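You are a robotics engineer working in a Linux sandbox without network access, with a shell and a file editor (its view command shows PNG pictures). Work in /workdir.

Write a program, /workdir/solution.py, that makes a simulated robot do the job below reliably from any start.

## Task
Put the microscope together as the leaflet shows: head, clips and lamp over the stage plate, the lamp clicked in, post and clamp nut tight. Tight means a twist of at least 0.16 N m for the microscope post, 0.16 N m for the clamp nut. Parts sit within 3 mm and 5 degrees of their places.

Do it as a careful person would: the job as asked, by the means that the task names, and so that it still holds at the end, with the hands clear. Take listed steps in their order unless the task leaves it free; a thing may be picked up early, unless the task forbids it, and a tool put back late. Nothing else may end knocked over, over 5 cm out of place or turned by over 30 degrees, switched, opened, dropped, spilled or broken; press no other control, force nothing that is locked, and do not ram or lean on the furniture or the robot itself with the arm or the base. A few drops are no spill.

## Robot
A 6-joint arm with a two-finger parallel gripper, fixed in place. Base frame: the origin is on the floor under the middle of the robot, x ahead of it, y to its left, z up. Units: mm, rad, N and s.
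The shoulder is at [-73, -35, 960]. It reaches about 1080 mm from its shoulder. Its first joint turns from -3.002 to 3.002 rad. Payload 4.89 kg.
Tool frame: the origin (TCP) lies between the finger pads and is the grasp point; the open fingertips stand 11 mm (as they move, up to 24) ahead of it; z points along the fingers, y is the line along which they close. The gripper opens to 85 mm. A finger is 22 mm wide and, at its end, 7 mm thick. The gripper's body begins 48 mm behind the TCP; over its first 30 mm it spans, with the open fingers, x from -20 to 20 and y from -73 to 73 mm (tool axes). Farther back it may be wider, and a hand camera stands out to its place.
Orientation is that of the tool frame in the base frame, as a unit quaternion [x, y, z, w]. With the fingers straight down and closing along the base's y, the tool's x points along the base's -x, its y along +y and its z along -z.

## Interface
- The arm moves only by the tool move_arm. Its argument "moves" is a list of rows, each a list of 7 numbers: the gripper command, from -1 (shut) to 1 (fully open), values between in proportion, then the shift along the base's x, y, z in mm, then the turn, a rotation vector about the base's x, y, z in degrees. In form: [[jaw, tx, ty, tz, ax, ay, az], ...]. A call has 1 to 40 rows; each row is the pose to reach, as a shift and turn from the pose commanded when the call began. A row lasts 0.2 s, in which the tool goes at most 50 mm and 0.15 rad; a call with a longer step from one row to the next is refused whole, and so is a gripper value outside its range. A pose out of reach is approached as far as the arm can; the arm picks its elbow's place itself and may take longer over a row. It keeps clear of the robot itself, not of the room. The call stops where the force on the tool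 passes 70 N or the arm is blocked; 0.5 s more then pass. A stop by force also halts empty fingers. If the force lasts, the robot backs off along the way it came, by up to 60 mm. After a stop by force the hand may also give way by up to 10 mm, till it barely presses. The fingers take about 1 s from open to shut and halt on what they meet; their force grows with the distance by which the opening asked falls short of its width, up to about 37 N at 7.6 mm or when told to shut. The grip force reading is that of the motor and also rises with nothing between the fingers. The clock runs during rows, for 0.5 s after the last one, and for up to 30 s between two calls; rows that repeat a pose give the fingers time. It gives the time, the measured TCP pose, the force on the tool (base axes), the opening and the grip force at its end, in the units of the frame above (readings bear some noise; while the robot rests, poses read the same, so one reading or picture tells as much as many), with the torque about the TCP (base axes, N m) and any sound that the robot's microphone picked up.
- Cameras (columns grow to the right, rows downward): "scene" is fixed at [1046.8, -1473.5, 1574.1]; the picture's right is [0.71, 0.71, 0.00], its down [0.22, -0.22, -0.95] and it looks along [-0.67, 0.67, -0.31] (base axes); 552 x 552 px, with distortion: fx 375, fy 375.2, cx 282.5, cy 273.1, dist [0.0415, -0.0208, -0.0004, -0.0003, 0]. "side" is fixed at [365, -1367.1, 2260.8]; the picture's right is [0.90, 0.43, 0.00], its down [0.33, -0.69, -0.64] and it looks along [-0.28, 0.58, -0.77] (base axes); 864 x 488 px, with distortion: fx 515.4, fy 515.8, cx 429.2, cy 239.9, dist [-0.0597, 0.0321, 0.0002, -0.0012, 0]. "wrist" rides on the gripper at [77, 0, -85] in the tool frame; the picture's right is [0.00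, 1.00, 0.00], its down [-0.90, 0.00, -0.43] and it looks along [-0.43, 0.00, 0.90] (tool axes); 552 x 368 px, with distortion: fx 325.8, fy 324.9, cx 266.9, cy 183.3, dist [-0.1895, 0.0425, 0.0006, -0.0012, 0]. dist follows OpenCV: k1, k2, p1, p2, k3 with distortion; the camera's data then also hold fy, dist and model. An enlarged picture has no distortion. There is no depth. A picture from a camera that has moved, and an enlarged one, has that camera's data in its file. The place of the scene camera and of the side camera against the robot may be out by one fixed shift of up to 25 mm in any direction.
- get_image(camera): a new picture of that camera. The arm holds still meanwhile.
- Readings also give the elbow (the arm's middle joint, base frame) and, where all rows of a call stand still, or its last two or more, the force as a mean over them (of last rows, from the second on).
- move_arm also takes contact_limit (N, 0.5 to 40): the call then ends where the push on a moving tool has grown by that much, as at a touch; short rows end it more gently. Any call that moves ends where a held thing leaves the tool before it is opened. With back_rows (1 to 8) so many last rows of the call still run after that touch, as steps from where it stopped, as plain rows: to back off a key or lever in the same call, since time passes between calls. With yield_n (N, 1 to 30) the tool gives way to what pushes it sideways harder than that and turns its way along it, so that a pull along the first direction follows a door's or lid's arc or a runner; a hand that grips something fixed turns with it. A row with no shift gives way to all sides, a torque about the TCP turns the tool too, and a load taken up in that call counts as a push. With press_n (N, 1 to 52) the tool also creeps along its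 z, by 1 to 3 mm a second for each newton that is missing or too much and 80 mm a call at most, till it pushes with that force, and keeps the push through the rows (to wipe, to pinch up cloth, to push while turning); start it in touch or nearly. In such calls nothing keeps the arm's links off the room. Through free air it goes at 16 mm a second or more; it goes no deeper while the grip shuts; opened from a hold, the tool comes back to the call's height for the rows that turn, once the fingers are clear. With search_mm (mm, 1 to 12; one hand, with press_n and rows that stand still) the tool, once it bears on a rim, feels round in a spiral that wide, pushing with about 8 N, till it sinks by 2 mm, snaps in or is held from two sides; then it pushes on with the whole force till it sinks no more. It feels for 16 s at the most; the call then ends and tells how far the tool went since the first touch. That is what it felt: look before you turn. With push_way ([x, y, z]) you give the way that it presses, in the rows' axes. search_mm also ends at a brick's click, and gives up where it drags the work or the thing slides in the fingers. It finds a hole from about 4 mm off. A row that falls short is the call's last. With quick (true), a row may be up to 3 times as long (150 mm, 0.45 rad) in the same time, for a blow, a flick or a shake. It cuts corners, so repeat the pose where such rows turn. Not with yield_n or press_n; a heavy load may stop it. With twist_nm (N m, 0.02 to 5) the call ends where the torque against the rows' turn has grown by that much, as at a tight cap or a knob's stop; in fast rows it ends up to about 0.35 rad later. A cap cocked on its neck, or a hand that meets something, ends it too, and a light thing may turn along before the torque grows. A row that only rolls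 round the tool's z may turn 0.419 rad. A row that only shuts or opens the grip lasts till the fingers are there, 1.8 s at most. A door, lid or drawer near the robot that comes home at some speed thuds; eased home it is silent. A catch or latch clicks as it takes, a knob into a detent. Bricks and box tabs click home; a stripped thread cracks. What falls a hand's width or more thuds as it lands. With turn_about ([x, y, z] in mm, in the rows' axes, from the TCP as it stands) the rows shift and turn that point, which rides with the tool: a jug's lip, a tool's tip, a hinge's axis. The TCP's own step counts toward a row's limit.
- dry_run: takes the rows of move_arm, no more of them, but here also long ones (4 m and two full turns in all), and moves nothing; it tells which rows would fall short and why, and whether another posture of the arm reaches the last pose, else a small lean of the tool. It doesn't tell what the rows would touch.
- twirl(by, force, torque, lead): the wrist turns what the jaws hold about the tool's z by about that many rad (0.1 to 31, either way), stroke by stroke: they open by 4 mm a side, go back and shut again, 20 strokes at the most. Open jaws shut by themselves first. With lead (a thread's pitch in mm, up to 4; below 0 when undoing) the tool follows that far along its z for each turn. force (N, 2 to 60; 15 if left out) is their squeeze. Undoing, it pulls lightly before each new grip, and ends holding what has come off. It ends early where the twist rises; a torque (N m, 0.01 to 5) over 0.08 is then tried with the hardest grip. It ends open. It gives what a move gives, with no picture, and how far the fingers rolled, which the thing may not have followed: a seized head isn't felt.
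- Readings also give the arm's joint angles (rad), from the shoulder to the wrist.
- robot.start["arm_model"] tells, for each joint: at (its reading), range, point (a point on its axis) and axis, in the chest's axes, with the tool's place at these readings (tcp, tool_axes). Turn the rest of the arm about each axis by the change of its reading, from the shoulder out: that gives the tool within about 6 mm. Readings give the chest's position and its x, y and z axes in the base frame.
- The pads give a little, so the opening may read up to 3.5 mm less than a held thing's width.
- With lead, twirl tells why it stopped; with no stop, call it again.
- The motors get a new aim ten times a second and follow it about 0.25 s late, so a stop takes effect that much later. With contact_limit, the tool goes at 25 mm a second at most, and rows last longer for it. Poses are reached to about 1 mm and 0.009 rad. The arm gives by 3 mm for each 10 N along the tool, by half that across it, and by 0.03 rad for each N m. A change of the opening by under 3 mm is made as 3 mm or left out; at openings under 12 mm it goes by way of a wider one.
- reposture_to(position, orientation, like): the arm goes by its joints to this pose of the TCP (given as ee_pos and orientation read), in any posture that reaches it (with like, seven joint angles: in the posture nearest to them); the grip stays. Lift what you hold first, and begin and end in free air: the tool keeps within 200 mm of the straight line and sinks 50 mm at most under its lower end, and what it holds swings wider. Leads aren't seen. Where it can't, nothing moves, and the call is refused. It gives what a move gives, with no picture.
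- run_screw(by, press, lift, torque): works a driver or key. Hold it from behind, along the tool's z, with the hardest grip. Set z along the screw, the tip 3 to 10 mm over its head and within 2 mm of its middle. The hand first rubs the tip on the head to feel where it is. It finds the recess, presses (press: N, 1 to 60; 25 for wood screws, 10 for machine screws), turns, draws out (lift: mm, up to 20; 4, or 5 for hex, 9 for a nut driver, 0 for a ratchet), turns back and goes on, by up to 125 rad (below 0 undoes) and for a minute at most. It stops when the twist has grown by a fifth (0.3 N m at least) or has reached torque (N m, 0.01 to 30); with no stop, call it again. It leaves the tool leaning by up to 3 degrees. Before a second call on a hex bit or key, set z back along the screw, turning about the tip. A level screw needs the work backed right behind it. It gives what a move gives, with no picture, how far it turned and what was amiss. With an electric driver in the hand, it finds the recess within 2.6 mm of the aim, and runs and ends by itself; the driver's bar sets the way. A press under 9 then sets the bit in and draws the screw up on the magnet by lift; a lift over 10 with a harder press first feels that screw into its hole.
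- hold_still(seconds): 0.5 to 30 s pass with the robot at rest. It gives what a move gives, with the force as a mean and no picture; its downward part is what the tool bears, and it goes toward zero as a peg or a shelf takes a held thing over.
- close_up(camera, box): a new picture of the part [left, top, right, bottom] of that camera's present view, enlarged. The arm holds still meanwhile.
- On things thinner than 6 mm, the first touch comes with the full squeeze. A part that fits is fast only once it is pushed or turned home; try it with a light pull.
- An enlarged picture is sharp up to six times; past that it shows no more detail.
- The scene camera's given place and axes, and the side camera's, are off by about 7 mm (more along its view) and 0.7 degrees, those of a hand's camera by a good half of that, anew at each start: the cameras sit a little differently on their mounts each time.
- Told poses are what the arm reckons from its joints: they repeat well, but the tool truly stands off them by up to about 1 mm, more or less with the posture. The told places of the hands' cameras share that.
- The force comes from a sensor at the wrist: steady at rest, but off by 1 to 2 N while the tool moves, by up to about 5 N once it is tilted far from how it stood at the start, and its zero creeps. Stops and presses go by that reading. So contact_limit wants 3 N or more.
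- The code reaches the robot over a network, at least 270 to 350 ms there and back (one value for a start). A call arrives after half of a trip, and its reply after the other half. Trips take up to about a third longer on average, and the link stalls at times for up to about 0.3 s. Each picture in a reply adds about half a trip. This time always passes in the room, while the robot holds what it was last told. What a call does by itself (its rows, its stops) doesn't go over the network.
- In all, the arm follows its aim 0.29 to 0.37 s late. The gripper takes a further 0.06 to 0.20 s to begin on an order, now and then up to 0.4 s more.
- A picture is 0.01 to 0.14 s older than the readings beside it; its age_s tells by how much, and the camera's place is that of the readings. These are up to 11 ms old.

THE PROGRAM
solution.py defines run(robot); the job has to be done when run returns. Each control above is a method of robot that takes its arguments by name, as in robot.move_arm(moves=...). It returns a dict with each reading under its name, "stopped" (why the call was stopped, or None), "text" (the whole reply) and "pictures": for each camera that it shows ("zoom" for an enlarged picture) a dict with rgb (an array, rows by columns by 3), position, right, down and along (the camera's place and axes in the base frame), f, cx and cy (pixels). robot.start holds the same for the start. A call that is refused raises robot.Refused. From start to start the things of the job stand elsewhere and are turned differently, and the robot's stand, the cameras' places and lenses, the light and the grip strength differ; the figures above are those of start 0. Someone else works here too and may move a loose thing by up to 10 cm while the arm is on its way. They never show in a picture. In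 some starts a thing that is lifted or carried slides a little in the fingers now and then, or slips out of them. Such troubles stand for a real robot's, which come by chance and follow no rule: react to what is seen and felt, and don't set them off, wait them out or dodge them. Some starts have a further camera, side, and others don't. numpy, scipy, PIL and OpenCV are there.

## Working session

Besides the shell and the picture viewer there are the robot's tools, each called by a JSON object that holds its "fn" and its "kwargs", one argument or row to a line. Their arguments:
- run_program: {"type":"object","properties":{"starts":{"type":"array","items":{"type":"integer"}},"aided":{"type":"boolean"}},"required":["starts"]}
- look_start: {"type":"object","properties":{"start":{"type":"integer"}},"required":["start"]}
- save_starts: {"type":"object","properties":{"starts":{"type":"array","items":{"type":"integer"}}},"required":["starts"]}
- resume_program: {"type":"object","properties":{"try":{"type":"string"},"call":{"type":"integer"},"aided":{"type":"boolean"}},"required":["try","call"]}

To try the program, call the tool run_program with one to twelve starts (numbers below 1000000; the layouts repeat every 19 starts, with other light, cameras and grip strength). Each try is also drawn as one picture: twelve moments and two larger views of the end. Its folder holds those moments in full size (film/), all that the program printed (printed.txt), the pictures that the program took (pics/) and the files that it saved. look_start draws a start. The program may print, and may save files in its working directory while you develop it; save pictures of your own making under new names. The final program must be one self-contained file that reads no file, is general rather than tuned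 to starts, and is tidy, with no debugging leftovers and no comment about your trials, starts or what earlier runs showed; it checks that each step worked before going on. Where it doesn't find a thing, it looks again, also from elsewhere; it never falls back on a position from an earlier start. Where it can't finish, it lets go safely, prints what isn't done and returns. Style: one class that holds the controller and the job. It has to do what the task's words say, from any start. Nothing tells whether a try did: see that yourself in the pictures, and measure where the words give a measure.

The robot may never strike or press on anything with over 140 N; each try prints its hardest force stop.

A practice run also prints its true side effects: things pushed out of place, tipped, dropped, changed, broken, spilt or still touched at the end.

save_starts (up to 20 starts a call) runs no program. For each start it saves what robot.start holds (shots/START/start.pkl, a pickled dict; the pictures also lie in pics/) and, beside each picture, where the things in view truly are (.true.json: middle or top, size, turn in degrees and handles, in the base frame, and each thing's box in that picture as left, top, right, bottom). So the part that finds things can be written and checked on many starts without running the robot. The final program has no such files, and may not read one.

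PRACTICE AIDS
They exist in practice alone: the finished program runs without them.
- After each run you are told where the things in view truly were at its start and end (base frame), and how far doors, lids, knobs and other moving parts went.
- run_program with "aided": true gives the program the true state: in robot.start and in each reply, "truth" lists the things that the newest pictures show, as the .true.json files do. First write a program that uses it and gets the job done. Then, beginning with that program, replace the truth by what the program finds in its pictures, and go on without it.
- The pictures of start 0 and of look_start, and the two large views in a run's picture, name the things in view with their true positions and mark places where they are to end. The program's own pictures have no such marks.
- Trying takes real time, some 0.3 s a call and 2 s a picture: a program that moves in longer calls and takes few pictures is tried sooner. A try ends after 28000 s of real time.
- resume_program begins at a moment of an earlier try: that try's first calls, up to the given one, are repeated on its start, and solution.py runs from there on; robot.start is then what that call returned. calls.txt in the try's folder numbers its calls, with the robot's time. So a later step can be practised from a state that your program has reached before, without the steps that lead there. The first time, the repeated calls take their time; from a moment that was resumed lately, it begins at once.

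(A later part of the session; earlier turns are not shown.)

View /workdir/pics/m2.png

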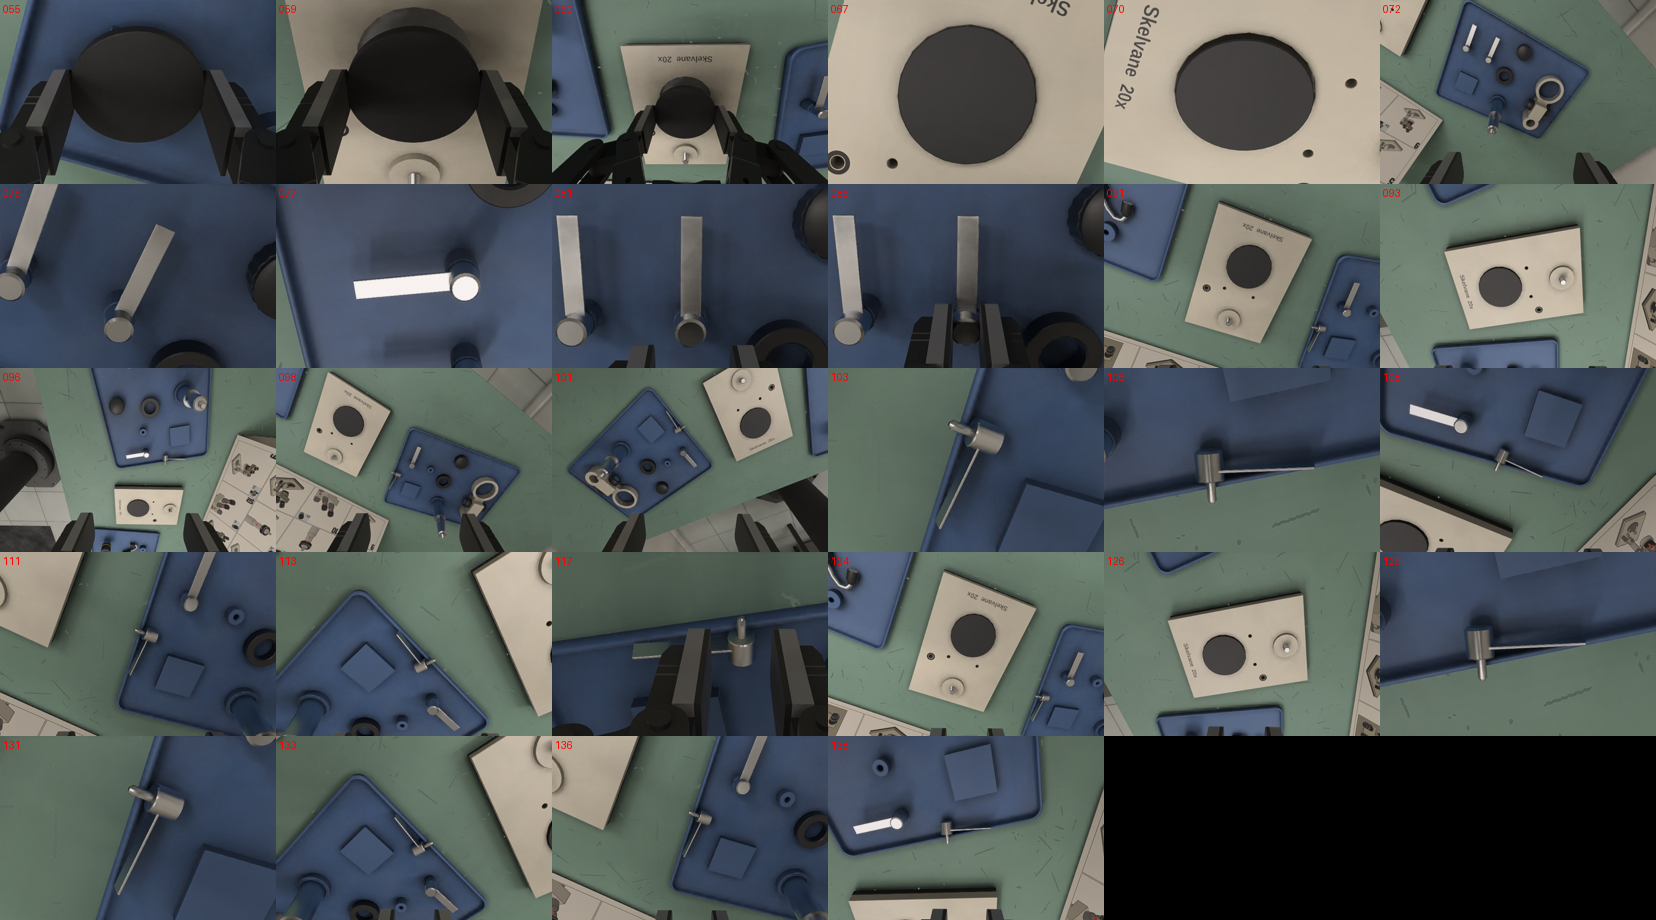

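View /workdir/pics/m3.png

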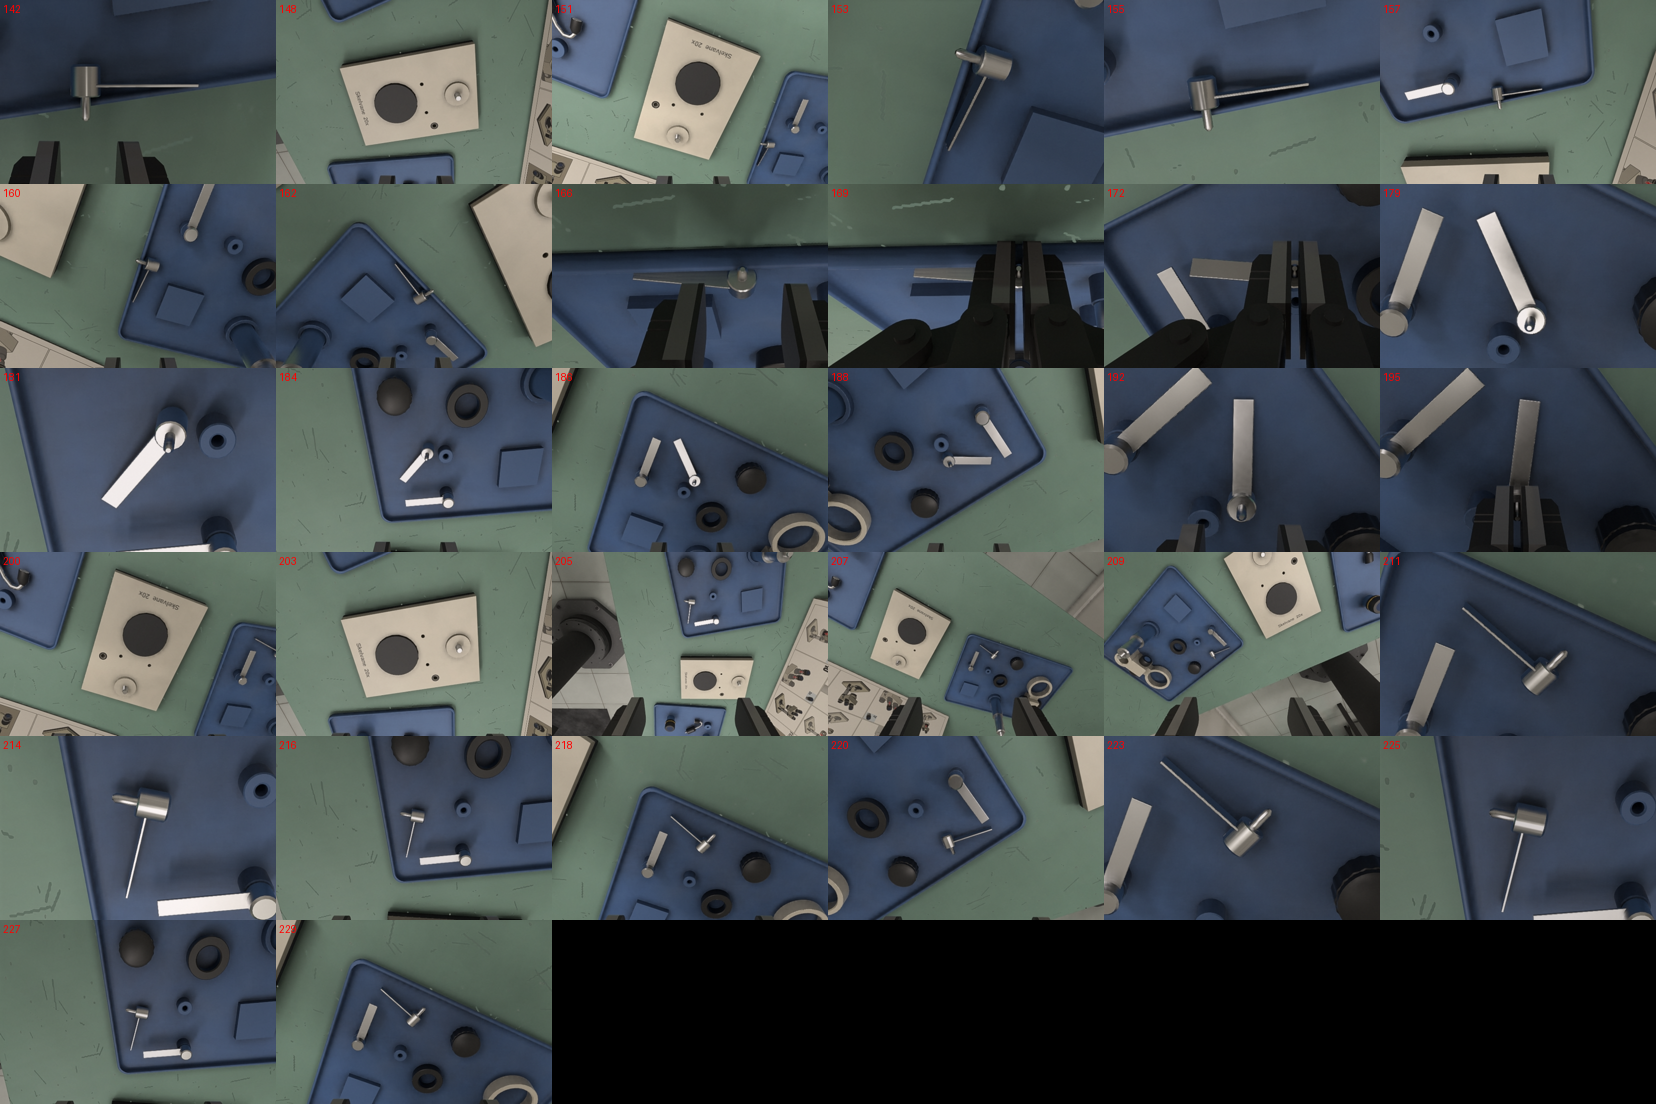

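```bash
cd /workdir; sed -n 1,460p solution.py
```

```text
"""Assembles a microscope from its parts with a six-joint arm and the camera on its wrist.

Each part is modelled by a few turned shapes and boxes, found by colour, and measured by fitting its outline to
pictures. Grips and regrips are planned round the measured parts; each step is checked by sight and by feel.
"""
import contextlib
import functools
import itertools

import cv2
import numpy as np
from scipy import ndimage
from scipy.spatial import KDTree
from scipy.spatial.transform import Rotation

X, Y, Z = np.eye(3)
OTHER, DARK, LIGHT, CHROME, STRAY_DARK = range(5)  # the colours of shapes, and the classes of pixels


# -------------------------------------------------------------------- poses


def unit(v):
    v = np.asarray(v, float)
    return v / np.linalg.norm(v, axis=-1, keepdims=True)


def rotvec(v):
    return cv2.Rodrigues(np.asarray(v, float))[0]


def rot(axis, degrees):
    return rotvec(unit(axis) * np.radians(degrees))


def swing(a, b):
    """The least rotation that takes direction a to direction b."""
    a, b = unit(a), unit(b)
    axis = np.cross(a, b)
    if np.linalg.norm(axis) < 1e-9:
        axis = np.cross(a, Y if abs(a[1]) < 0.9 else X)
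    return rotvec(unit(axis) * np.arccos(np.clip(a @ b, -1, 1)))


def turn_between(a, b):
    """Rotation vector (base axes) that takes rotation a to rotation b."""
    return Rotation.from_matrix(b[:3, :3] @ a[:3, :3].T).as_rotvec()


def pose(p=(0, 0, 0), R=None):
    T = np.eye(4)
    T[:3, 3] = p
    if R is not None:
        T[:3, :3] = R
    return T


def about(point, degrees):
    """The turn about the upright through point."""
    return pose(point, rot(Z, degrees)) @ pose(-point)


def level(T):
    """T set upright by the least turn."""
    return pose(T[:3, 3], swing(T[:3, 2], Z) @ T[:3, :3])


def tilt_of(T):
    """The angle in degrees between the z of T and the upright."""
    return np.degrees(np.arccos(np.clip(T[2, 2], -1, 1)))


def inv(T):
    return pose(-T[:3, :3].T @ T[:3, 3], T[:3, :3].T)


def apply(T, points):
    return np.asarray(points, float) @ T[:3, :3].T + T[:3, 3]


# -------------------------------------------------------------------- shapes


def lathe(profile, colour, at=None, rims=(), limbs=()):
    """A turned shape from (radius, height) pairs, running counter-clockwise round the material.

    rims and limbs index the corners and sides whose outlines are sharp enough to measure by."""
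    return dict(profile=np.array(profile, float), colour=colour, at=pose() if at is None else at,
                rims=rims, limbs=limbs)


def box(low, high, colour, at=None, edges=''):
    """A box; edges holds 't' for those round its top, 'b' its bottom and 'v' the upright ones."""
    return dict(low=np.array(low, float), high=np.array(high, float), colour=colour,
                at=pose() if at is None else at, edges=edges)


def placed(shapes, T):
    return [dict(s, at=T @ s['at']) for s in shapes]


def circle(r, z, gap):
    a = np.linspace(0, 2 * np.pi, max(12, int(2 * np.pi * r / gap)), endpoint=False)
    return np.c_[r * np.cos(a), r * np.sin(a), np.full(len(a), z)]


def surface(shapes, gap=2.5):
    """Points about gap mm apart all over the shapes."""
    def spaced(a, b):
        return np.linspace(a, b, 2 + int(np.linalg.norm(b - a) / gap))

    clouds = []
    for s in shapes:
        if 'profile' in s:
            sides = zip(s['profile'], s['profile'][1:])
            points = np.vstack([circle(r, z, gap) for a, b in sides for r, z in spaced(a, b)])
        else:
            points = np.stack(np.meshgrid(*map(spaced, s['low'], s['high'])), axis=-1).reshape(-1, 3)
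            points = points[np.any((points == s['low']) | (points == s['high']), axis=1)]
        clouds.append(apply(s['at'], points))
    points = np.vstack(clouds)
    return points[np.unique(np.round(points / (0.4 * gap)), axis=0, return_index=True)[1]]


def cast(shapes, eye, points):
    """First hit of the rays from eye through points: fraction of the way, and colour (-1: none)."""
    best = np.full(len(points), np.inf)
    colour = np.full(len(points), -1)
    with np.errstate(all='ignore'):
        for s in shapes:
            R = s['at'][:3, :3]
            o = (eye - s['at'][:3, 3]) @ R
            d = (points - eye) @ R
            if 'profile' in s:
                (r0, z0), (r1, z1) = s['profile'][:-1].T[:, :, None], s['profile'][1:].T[:, :, None]
                z1 = np.where(z1 == z0, z0 + 0.01, z1)
                k = (r1 - r0) / (z1 - z0)
                ro = r0 + k * (o[2] - z0)
                a = d[:, 0] ** 2 + d[:, 1] ** 2 - (k * d[:, 2]) ** 2
                b = d[:, :2] @ o[:2] - k * ro * d[:, 2]
                root = np.sqrt(b * b - a * (o[:2] @ o[:2] - ro * ro))
                t = np.stack([(-b - root) / a, (-b + root) / a])
                u = (o[2] + t * d[:, 2] - z0) / (z1 - z0)
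                t = np.where((u >= 0) & (u <= 1) & (t > 0), t, np.inf).min(axis=(0, 1))
            else:
                ta, tb = (s['low'] - o) / d, (s['high'] - o) / d
                near, far = np.minimum(ta, tb).max(axis=1), np.maximum(ta, tb).min(axis=1)
                t = np.where((near <= far) & (near > 0), near, np.inf)
            colour[t < best] = s['colour']
            best = np.minimum(best, t)
    return best, colour


def outline(shapes, eye, gap):
    """Points and tangents along the edges and limbs of shapes, about gap mm apart, as seen from eye."""
    points, tangents = [], []

    def line(a, b, T):
        n = max(2, int(np.linalg.norm(b - a) / gap))
        points.append(apply(T, a + np.outer((np.arange(n) + 1) / (n + 1), b - a)))
        tangents.append(np.tile(T[:3, :3] @ unit(b - a), (n, 1)))

    for s in shapes:
        T = s['at']
        if 'profile' in s:
            o = (eye - T[:3, 3]) @ T[:3, :3]
            for i in s['rims']:
                rim = circle(*s['profile'][i], gap)
                points.append(apply(T, rim))
                tangents.append(unit(np.cross(Z, rim)) @ T[:3, :3].T)
            for i in s['limbs']:
                (r0, z0), (r1, z1) = s['profile'][i:i + 2]
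                c = (r0 + (r1 - r0) * (o[2] - z0) / (z1 - z0)) / (np.hypot(o[0], o[1]) + 1e-9)
                if abs(c) < 0.9:
                    for a in np.arctan2(o[1], o[0]) + np.array([1, -1]) * np.arccos(c):
                        e = np.array([np.cos(a), np.sin(a), 0])
                        line(e * r0 + Z * z0, e * r1 + Z * z1, T)
        else:
            (x0, y0, z0), (x1, y1, z1) = s['low'], s['high']
            ring = np.array([[x0, y0, 0], [x1, y0, 0], [x1, y1, 0], [x0, y1, 0], [x0, y0, 0]])
            for a, b in zip(ring, ring[1:]):
                for kind, p, q in (('t', a + Z * z1, b + Z * z1), ('b', a + Z * z0, b + Z * z0),
                                   ('v', a + Z * z0, a + Z * z1)):
                    if kind in s['edges']:
                        line(p, q, T)
    if not points:
        return np.zeros((0, 3)), np.zeros((0, 3))
    return np.vstack(points), np.vstack(tangents)


# -------------------------------------------------------------------- measuring in pictures


def project(view, points):
    c = (points - view['T'][:3, 3]) @ view['T'][:3, :3]
    return c[..., :2] / np.maximum(c[..., 2:], 1.0) * view['f'] + view['c']


def sample(image, uv):
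    """Bilinear values of image at the pixel places uv (rows, columns, 2)."""
    return cv2.remap(image, uv.astype(np.float32), None, cv2.INTER_LINEAR, borderMode=cv2.BORDER_REPLICATE)


def seen_edges(view, shapes, others, gap):
    """The visible outline points of shapes, with their pixels and unit normals in the picture."""
    eye = view['T'][:3, 3]
    points, tangents = outline(shapes, eye, gap)
    uv = project(view, points)
    h, w = view['image'].shape[:2]
    keep = (uv[:, 0] > 4) & (uv[:, 0] < w - 5) & (uv[:, 1] > 4) & (uv[:, 1] < h - 5)
    keep &= (1 - cast(shapes + others, eye, points)[0]) * np.linalg.norm(points - eye, axis=1) < 0.8
    along = unit(project(view, points + 0.2 * tangents) - uv + 1e-9)
    return points[keep], uv[keep], np.c_[-along[:, 1], along[:, 0]][keep]


def edge_offsets(view, uv, normal, reach):
    """Signed distance in pixels to the nearest clear edge along each normal, and its strength."""
    steps = np.arange(-np.ceil(reach) - 2, np.ceil(reach) + 2.1, 0.5)
    across = uv[:, None] + steps[None, :, None] * normal[:, None]
    side = np.c_[normal[:, 1], -normal[:, 0]][:, None] * 1.5
    values = sum(sample(view['image'], across + k * side) for k in (-1, 0, 1)) / 3
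    slope = np.linalg.norm(values[:, 4:] - values[:, :-4], axis=2) / 2
    steps = steps[3:-3]
    left, mid, right = slope[:, :-2], slope[:, 1:-1], slope[:, 2:]
    merit = ((mid >= left) & (mid > right)) * np.sqrt(np.minimum(mid, 25)) * np.exp(-(steps / reach) ** 2)
    rows, i = np.arange(len(uv)), merit.argmax(axis=1)
    left, mid, right = left[rows, i], mid[rows, i], right[rows, i]
    fine = np.clip(0.5 * (left - right) / (left - 2 * mid + right - 1e-6), -0.5, 0.5)
    return steps[i] + 0.5 * fine, mid * (merit[rows, i] > 0)


def fit(shapes, T, views, others=(), reaches=(2.5, 1.6, 1.0, 0.6, 0.4, 0.3), slack=(5, 5, 5, 5, 5, 5),
        axes=np.eye(3), pivot=(0, 0, 0), wobble=0.3, camera=None):
    """Refines the pose T till the outlines of shapes lie on the edges in the views.

    slack is how far T may be off, in mm along and degrees about axes; wobble how far each view's
    place may be. With camera (the mount's error so far) that is refined too. Returns the pose,
    the share of the outline that found an edge, the mount's error, and each view's own shift."""
    prior = np.r_[slack[:3], np.radians(slack[3:]), [10, 10, 15], np.radians([1, 1, 1]), [wobble] * 3 * len(views)]
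    prior = 1 / prior ** 2
    total, support = np.zeros(len(prior)), 0.0
    for reach in reaches:
        centre, rows, offsets, weights, scales = apply(T, pivot), [], [], [], []
        for i, view in enumerate(views):
            at = view['T'] if camera is None else view['told'] @ camera
            view = dict(view, T=pose(total[12 + 3 * i:15 + 3 * i]) @ at)
            px = view['f'] / np.linalg.norm(centre - at[:3, 3])
            hidden = list(others) + view.get('hand', [])
            points, uv, normal = seen_edges(view, placed(shapes, T), hidden, max(0.7, 3 / px))
            if len(points) < 5:
                continue
            offset, strength = edge_offsets(view, uv, normal, max(1.6, reach * px))
            c = apply(inv(view['T']), points)
            slope = np.c_[normal, -np.sum(normal * c[:, :2], axis=1) / c[:, 2]] * view['f'] / c[:, 2:]
            world = slope @ at[:3, :3].T
            row = np.zeros((len(points), len(prior)))
            row[:, :6] = np.c_[world @ axes, np.cross(points - centre, world) @ axes]
            if camera is not None:
                row[:, 6:12] = -np.c_[slope, np.cross(c, slope)]
            row[:, 12 + 3 * i:15 + 3 * i] = -world
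            rows.append(row)
            offsets.append(offset)
            weights.append(np.clip((strength - 1.2) / 4, 0, 1))
            scales.append(np.tile([max(0.6, 0.4 * reach * px), max(1.0, 0.25 * px)], (len(points), 1)))
        if not rows:
            return T, 0.0, camera, total[12:].reshape(-1, 3)
        J, offset, weight, scale = np.vstack(rows), np.concatenate(offsets), np.concatenate(weights), np.vstack(scales)
        step = np.zeros(len(prior))
        for _ in range(6):
            w = weight / (1 + ((offset - J @ step) / scale[:, 0]) ** 2) ** 2 / scale[:, 0] ** 2 / 3
            step = np.linalg.solve((J.T * w) @ J + np.diag(prior), (J.T * w) @ offset - prior * total)
        total += step
        support = float(np.mean(weight * (np.abs(offset - J @ step) < scale[:, 1])))
        T = pose(centre + axes @ step[:3], rotvec(axes @ step[3:6])) @ pose(-centre) @ T
        if camera is not None:
            camera = camera @ pose(step[6:9], rotvec(step[9:12]))
    return T, support, camera, total[12:].reshape(-1, 3)


def from_above(view, image, height, low, high, cell):
    """The image laid onto a level plane; rows run along y and columns along x."""
    x, y = np.meshgrid(np.arange(low[0], high[0], cell), np.arange(low[1], high[1], cell))
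    uv = project(view, np.dstack([x, y, np.full(x.shape, height)]))
    return cv2.remap(image, uv.astype(np.float32), None, cv2.INTER_LINEAR)


def probes(shapes, count=50):
    """Three groups of (x, y, z, colour) rows: points on top of, all over and just beside the shapes."""
    cloud, eye = surface(shapes), 1e4 * Z
    x, y = np.meshgrid(*(np.arange(cloud[:, i].min() - 6, cloud[:, i].max() + 6) for i in (0, 1)))
    share, colour = (a.reshape(x.shape) for a in cast(shapes, eye, np.c_[x.ravel(), y.ravel(), 0 * x.ravel()]))
    distance, nearest = ndimage.distance_transform_edt(colour < 0, return_indices=True)
    plain = STRAY_DARK if np.all(colour <= DARK) else CHROME
    table = np.dstack([x, y, 1e4 * (1 - share[tuple(nearest)]), np.where(colour < 0, plain, colour)])
    top, beside = table[ndimage.binary_erosion(colour > OTHER)], table[(distance > 3) & (distance < 5)]
    matt = [s for s in shapes if s['colour'] in (DARK, LIGHT)]
    body = np.pad(surface(matt), ((0, 0), (0, 1)), constant_values=OTHER) if matt else top
    return [rows[np.random.default_rng(0).permutation(len(rows))[:count]] for rows in (top, body, beside)]


def sweep(views, shapes, rests, area, size, cell=2.0):
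    """Scored poses on the level area of this size at which the colours in the views suit the shapes."""
    pad = int(80 / cell)
    columns, rows = (int(length / cell) for length in size)
    x, y = np.meshgrid(*(cell * (np.arange(-pad, n + pad) - n / 2) for n in (columns, rows)))

    @functools.cache
    def layer(colour, storey):
        points = apply(area, np.dstack([x, y, np.full(x.shape, 3.0 * storey)]))
        seen = np.array([sample(v['classes'][colour], project(v, points)) for v in views])
        return np.where(np.isfinite(seen).sum(axis=0) > 1, np.fmin.reduce(seen), 0)

    def match(group, R):
        shifts = np.round(group[:, :3] @ R.T / [cell, cell, 3]).astype(int) + [pad, pad, 0]
        return sum(layer(colour, storey)[j:j + rows, i:i + columns]
                   for (i, j, storey), colour in zip(shifts, group[:, 3])) / len(group)

    found = []
    for k, rest in enumerate(rests):
        top, body, beside = probes(placed(shapes, rest))
        for R in (rot(Z, yaw) for yaw in range(0, 360, 6)):
            score = np.sqrt(match(top, R)) * match(body, R) * (1 - 0.65 * match(beside, R))
            for j, i in np.argwhere((score > 0.36) & (score == ndimage.maximum_filter(score, 9))):
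                place = [x[j + pad, i + pad], y[j + pad, i + pad], 0]
                found.append((float(score[j, i]) * (0.9 if k else 1.0), area @ pose(place, R) @ rest))
    return found


# -------------------------------------------------------------------- the kit


def corners_of(boxes):
    """All corners of boxes given by their low and high ones."""
    return boxes[:, np.array(list(np.ndindex(2, 2, 2))), np.arange(3)].reshape(-1, 3)


def along(a, b):
    """A frame at a whose z points to b."""
    return pose(a, swing(Z, np.subtract(b, a)))


def rod(a, b, profile, colour, **marks):
    """A lathe shape along the line from a to b; profile is a function of the length."""
    return lathe(profile(np.linalg.norm(np.subtract(b, a))), colour, along(a, b), **marks)


def disc(x, y, radius, z=0.05):
    return lathe([(radius, z), (0, z)], OTHER, pose([x, y, 0]), rims=[0])


def cup(x, y, outer, inner, height):
    return lathe([(outer, 0), (outer, height), (inner, height), (inner, 0)], OTHER, pose([x, y, 0]),
                 rims=[1, 2], limbs=[0])


def rounded_box(low, high, r, colour):
    low, high = np.array(low, float), np.array(high, float)
    corners = [np.array(c) for c in itertools.product(*zip(low + r, high - r))]
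    return [box(low + r * (1 - axis), high - r * (1 - axis), colour) for axis in (X, Y, Z)] + [
        rod(a, b, lambda n: [(r, 0), (r, n)], colour, limbs=[0])
        for a, b in itertools.combinations(corners, 2) if np.sum(a != b) == 1]


def tray(*holders):
    corners = [(137.3, 102.3, 5.5), (-137.3, 102.3, 5.5), (-137.3, -102.3, 5.5), (137.3, -102.3, 5.5)]
    rim = [rod(a, b, lambda n: [(2.5, 0), (2.5, n)], OTHER) for a, b in zip(corners, corners[1:] + corners)]
    return list(holders) + rim


def resting(kind, R, lift=0.0):
    """The pose of a part that lies turned by R, centred over the origin, lift above the floor."""
    cloud = CLOUDS[kind] @ R.T
    low, high = cloud.min(axis=0), cloud.max(axis=0)
    return pose([*-(low + high)[:2] / 2, lift - low[2]], R)


LAMP_HOLDER = (-65, 60, 13)
LEAF = (0, -35, 3.6)  # a point near the end of a clip's leaf
FLIP_ANGLE = 84  # the tilt at which an overturned clip is brought down to be righted
CLEAR = 0.3  # the score from which a part counts as recognised from afar
SPREAD = 5  # mm by which a part's outline may miss its colours in a search through coarse steps of tilt
# The shares of its outline by which a loose part counts as seen, and as beyond doubt, where not the usual ones.
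SUPPORTS = {'clip': (0.55, 0.65), 'lamp': (0.44, 0.52)}
PITCH = 1.25
SNUG, ENOUGH = 0.075, 0.185  # twists in N m: where fast turning ends, and the least that counts as tight
NUT_RUN = 38.3  # rad that the nut is spun fast, which leaves it a little short of the arm
ARM_DRAG = 2.0  # degrees that the nut takes the loose arm along before it clamps it
TIGHT = {'post': 0.37, 'nut': 0.225}  # the aims; the post's is higher so that the nut does not turn it
TRAY_OUTLINE = [box([-141, -106, 2], [141, 106, 2], OTHER, edges='t')]
NUT_HOLE = [lathe([(4.2, 0.7), (0, 0.7)], DARK, rims=[0])]
TUBES = [pose([x, -13.6, 99.4], rot(X, 25)) for x in (-28, 28)]
NECK = [(0, 0, 27), (0, 0, 42.7), (0, -2.8, 52.9), (0, -9.8, 57.7), (0, -18.9, 53.1)]
BULB = [(0, -17.5, 53), (0, -25.5, 42.1)]
SHAPES = {
    'stand-tray': tray(cup(62, -30, 6.5, 2.1, 13), cup(109, -30, 6.5, 2.1, 13), cup(5, 54.5, 17.5, 13.6, 10),
                       box([65, 27, 0], [105, 67, 7], OTHER)),
    'optics-tray': tray(cup(-65, 60, 10.4, 3.1, 13), cup(55, 35, 27.6, 23.6, 12)),
    'foot': [box([-60, -85, -22], [60, 85, 0], LIGHT, edges='t'),
             disc(0, -25, 29.4), disc(21, 14, 2.1), disc(-21, 14, 2.1), disc(44, 22, 5.4, 0.2),
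             lathe([(16, 0), (16, 4), (3.9, 4)], LIGHT, pose([0, 58, 0]), rims=[1]),
             lathe([(3.9, 4), (3.9, 15.5), (0, 15.5)], CHROME, pose([0, 58, 0]), limbs=[0])],
    'plate': [lathe([(0, 0), (28.3, 0), (29, 0.7), (29, 7), (28.7, 7.3), (0, 7.3)], DARK, rims=[2, 4])],
    'clip': [lathe([(0, -10), (1.9, -10), (1.9, 0), (6, 0), (6, 11.5), (5, 12.6)], CHROME, rims=[3, 5], limbs=[1, 3]),
             lathe([(5, 12.6), (0, 12.6)], LIGHT),
             box([-4, -44, 2.8], [4, -5, 3.6], LIGHT, edges='t')],
    'lamp': [lathe([(0, 0), (9, 0), (9, 24.8), (5.1, 29.6), (0, 29.6)], DARK, rims=[1, 2], limbs=[1, 2]),
             lathe([(0, -10), (2.9, -10), (2.9, 0)], CHROME, limbs=[1]),
             rod(*BULB, lambda n: [(0, 0), (4, 0), (6.4, 3.7), (6.4, n), (0, n)], DARK, rims=[3], limbs=[1, 2])]
    + [rod(a, b, lambda n: [(0, 0), (2.7, 0), (2.7, n), (0, n)], CHROME, limbs=[1]) for a, b in zip(NECK, NECK[1:])],
    'post': [lathe([(0, 0), (13, 0), (13, 70), (10, 70), (10, 118.5), (8, 120.7), (3.9, 120.7), (3.9, 133), (0, 133)],
                   CHROME, rims=[2, 3, 4, 5, 7], limbs=[1, 3, 6])],
    'ring': [lathe([(10.3, 0.8), (18, 0.8), (18, 11.3), (10.3, 11.3), (10.3, 0.8)], DARK,
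                   rims=[0, 1, 2, 3], limbs=[1])],
    'arm': [lathe([(10.2, 0), (18, 0), (18, 40), (10.2, 40), (10.2, 0)], LIGHT, rims=[1, 2, 3], limbs=[1]),
            lathe([(23.3, 9), (29.5, 9), (29.5, 26), (24.5, 26), (23.3, 25), (23.3, 9)], LIGHT, pose([0, -83, 0]),
                  rims=[0, 1, 2, 3], limbs=[1]),
            box([-14, -48.8, 2], [14, -12, 39.7], LIGHT, edges='t'), box([-11, -57, 10], [11, -48.8, 25], LIGHT)]
    + [lathe([(0, 14.3), (12.5, 14.3), (12.5, 26.6), (7, 28.6), (0, 28.6)], DARK, pose([0, -34, 21.5], rot(Y, a)),
             rims=[1, 2, 3], limbs=[1]) for a in (-90, 90)],
    'nut': [lathe([(0, 12), (4.9, 12), (4.9, 0.7), (15.1, 0.7), (15.1, 12), (14.6, 12), (14.6, 15.8), (8, 17.5),
                   (0, 18)], DARK, rims=[2, 3, 6], limbs=[3])],
    'head': [lathe([(0, 0), (21.7, 0), (22.7, 1), (22.7, 38)], DARK, rims=[2], limbs=[2])]
    + rounded_box([-44, -25, 38], [44, 25, 72.3], 4, LIGHT)
    + [lathe([(14.5, -38), (14.5, 0), (12, 0), (11.6, -0.5), (11.6, -22), (0, -22)], DARK, at, rims=[1, 2], limbs=[0])
       for at in TUBES],
    'eyepiece': [lathe([(0, 0.5), (11.2, 0.5), (11.2, 20)], CHROME, rims=[1], limbs=[1]),
                 lathe([(11.2, 20), (14.3, 20), (14.3, 25.6), (14.3, 27.8), (14.3, 41.5), (12.9, 44), (8.5, 44)], DARK,
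                       rims=[1, 2, 3, 5, 6], limbs=[1, 3]),
                 lathe([(8.5, 44), (0, 44)], OTHER)],
}
CLOUDS = {kind: surface(shapes) for kind, shapes in SHAPES.items()}
MIDDLES = {kind: (cloud.min(axis=0) + cloud.max(axis=0)) / 2 for kind, cloud in CLOUDS.items()}
RADII = {kind: np.linalg.norm(cloud - MIDDLES[kind], axis=1).max() for kind, cloud in CLOUDS.items()}
UPRIGHT = np.eye(3)
# The ways in which a part lies at rest: how it is turned and, in a holder, how high it stands.
RESTS = {kind: [resting(kind, *way) for way in ways] for kind, ways in {
    'head': [(rot(X, tilt),) for tilt in (0, -90, 88, -123.5, 155)]
    + [(rot(Y, tilt),) for tilt in (90, -90, 62.5, -62.5)],
    'arm': [(UPRIGHT,), (rot(Y, 90),), (rot(Y, -90),), (rot(X, 180),)],
    'plate': [(UPRIGHT, 7), (UPRIGHT,)],
    'post': [(UPRIGHT,), (rot(X, 90),)],
    'eyepiece': [(UPRIGHT,), (rot(X, 180),), (rot(X, 90),)],
    'ring': [(UPRIGHT,)],
    'nut': [(UPRIGHT,), (rot(X, 180),), (rot(X, 90),)],
    'lamp': [(UPRIGHT, 3), (rot(Y, 90) @ rot(Z, 6),), (rot(Y, -90) @ rot(Z, -6),)],
    'clip': [(UPRIGHT, 3), (rot(X, 16),), (rot(X, 168),), (rot(Y, 90),), (rot(Y, -90),)],
}.items()}
# A part tilted by more than this many degrees is set down in one of these poses, to tip into a better rest.
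TOPPLES = {'clip': (60, [resting('clip', rot(Y, tilt), 1) for tilt in (156, -156)]),
           'arm': (135, [resting('arm', rot(X, 65), 1)])}
# Where a part may be gripped: a frame on the part, from and to which height on that frame's z, how wide the part is
# there, and the directions of the closing line (degrees about z, from the frame's y; LEVEL for the level ones).
LEVEL = None
GRIPS = {
    'plate': [(pose(), 0.5, 7, 58, [0])],
    'clip': [(pose(), 0, 12, 12, [90, 270]), (pose(), 4, 12, 12, [0, 180])],
    'lamp': [(pose(), 0, 24.8, 18, [90, 270, 6, -6, 174, 186, LEVEL]),
             (pose(), 30.5, 43, 5.4, [6, -6, 174, 186, LEVEL])],
    'post': [(pose(), 85, 118, 20, [0]), (pose(), 35, 70, 26, [0])],
    'ring': [(pose(), 0.5, 11.5, 36, [0])],
```

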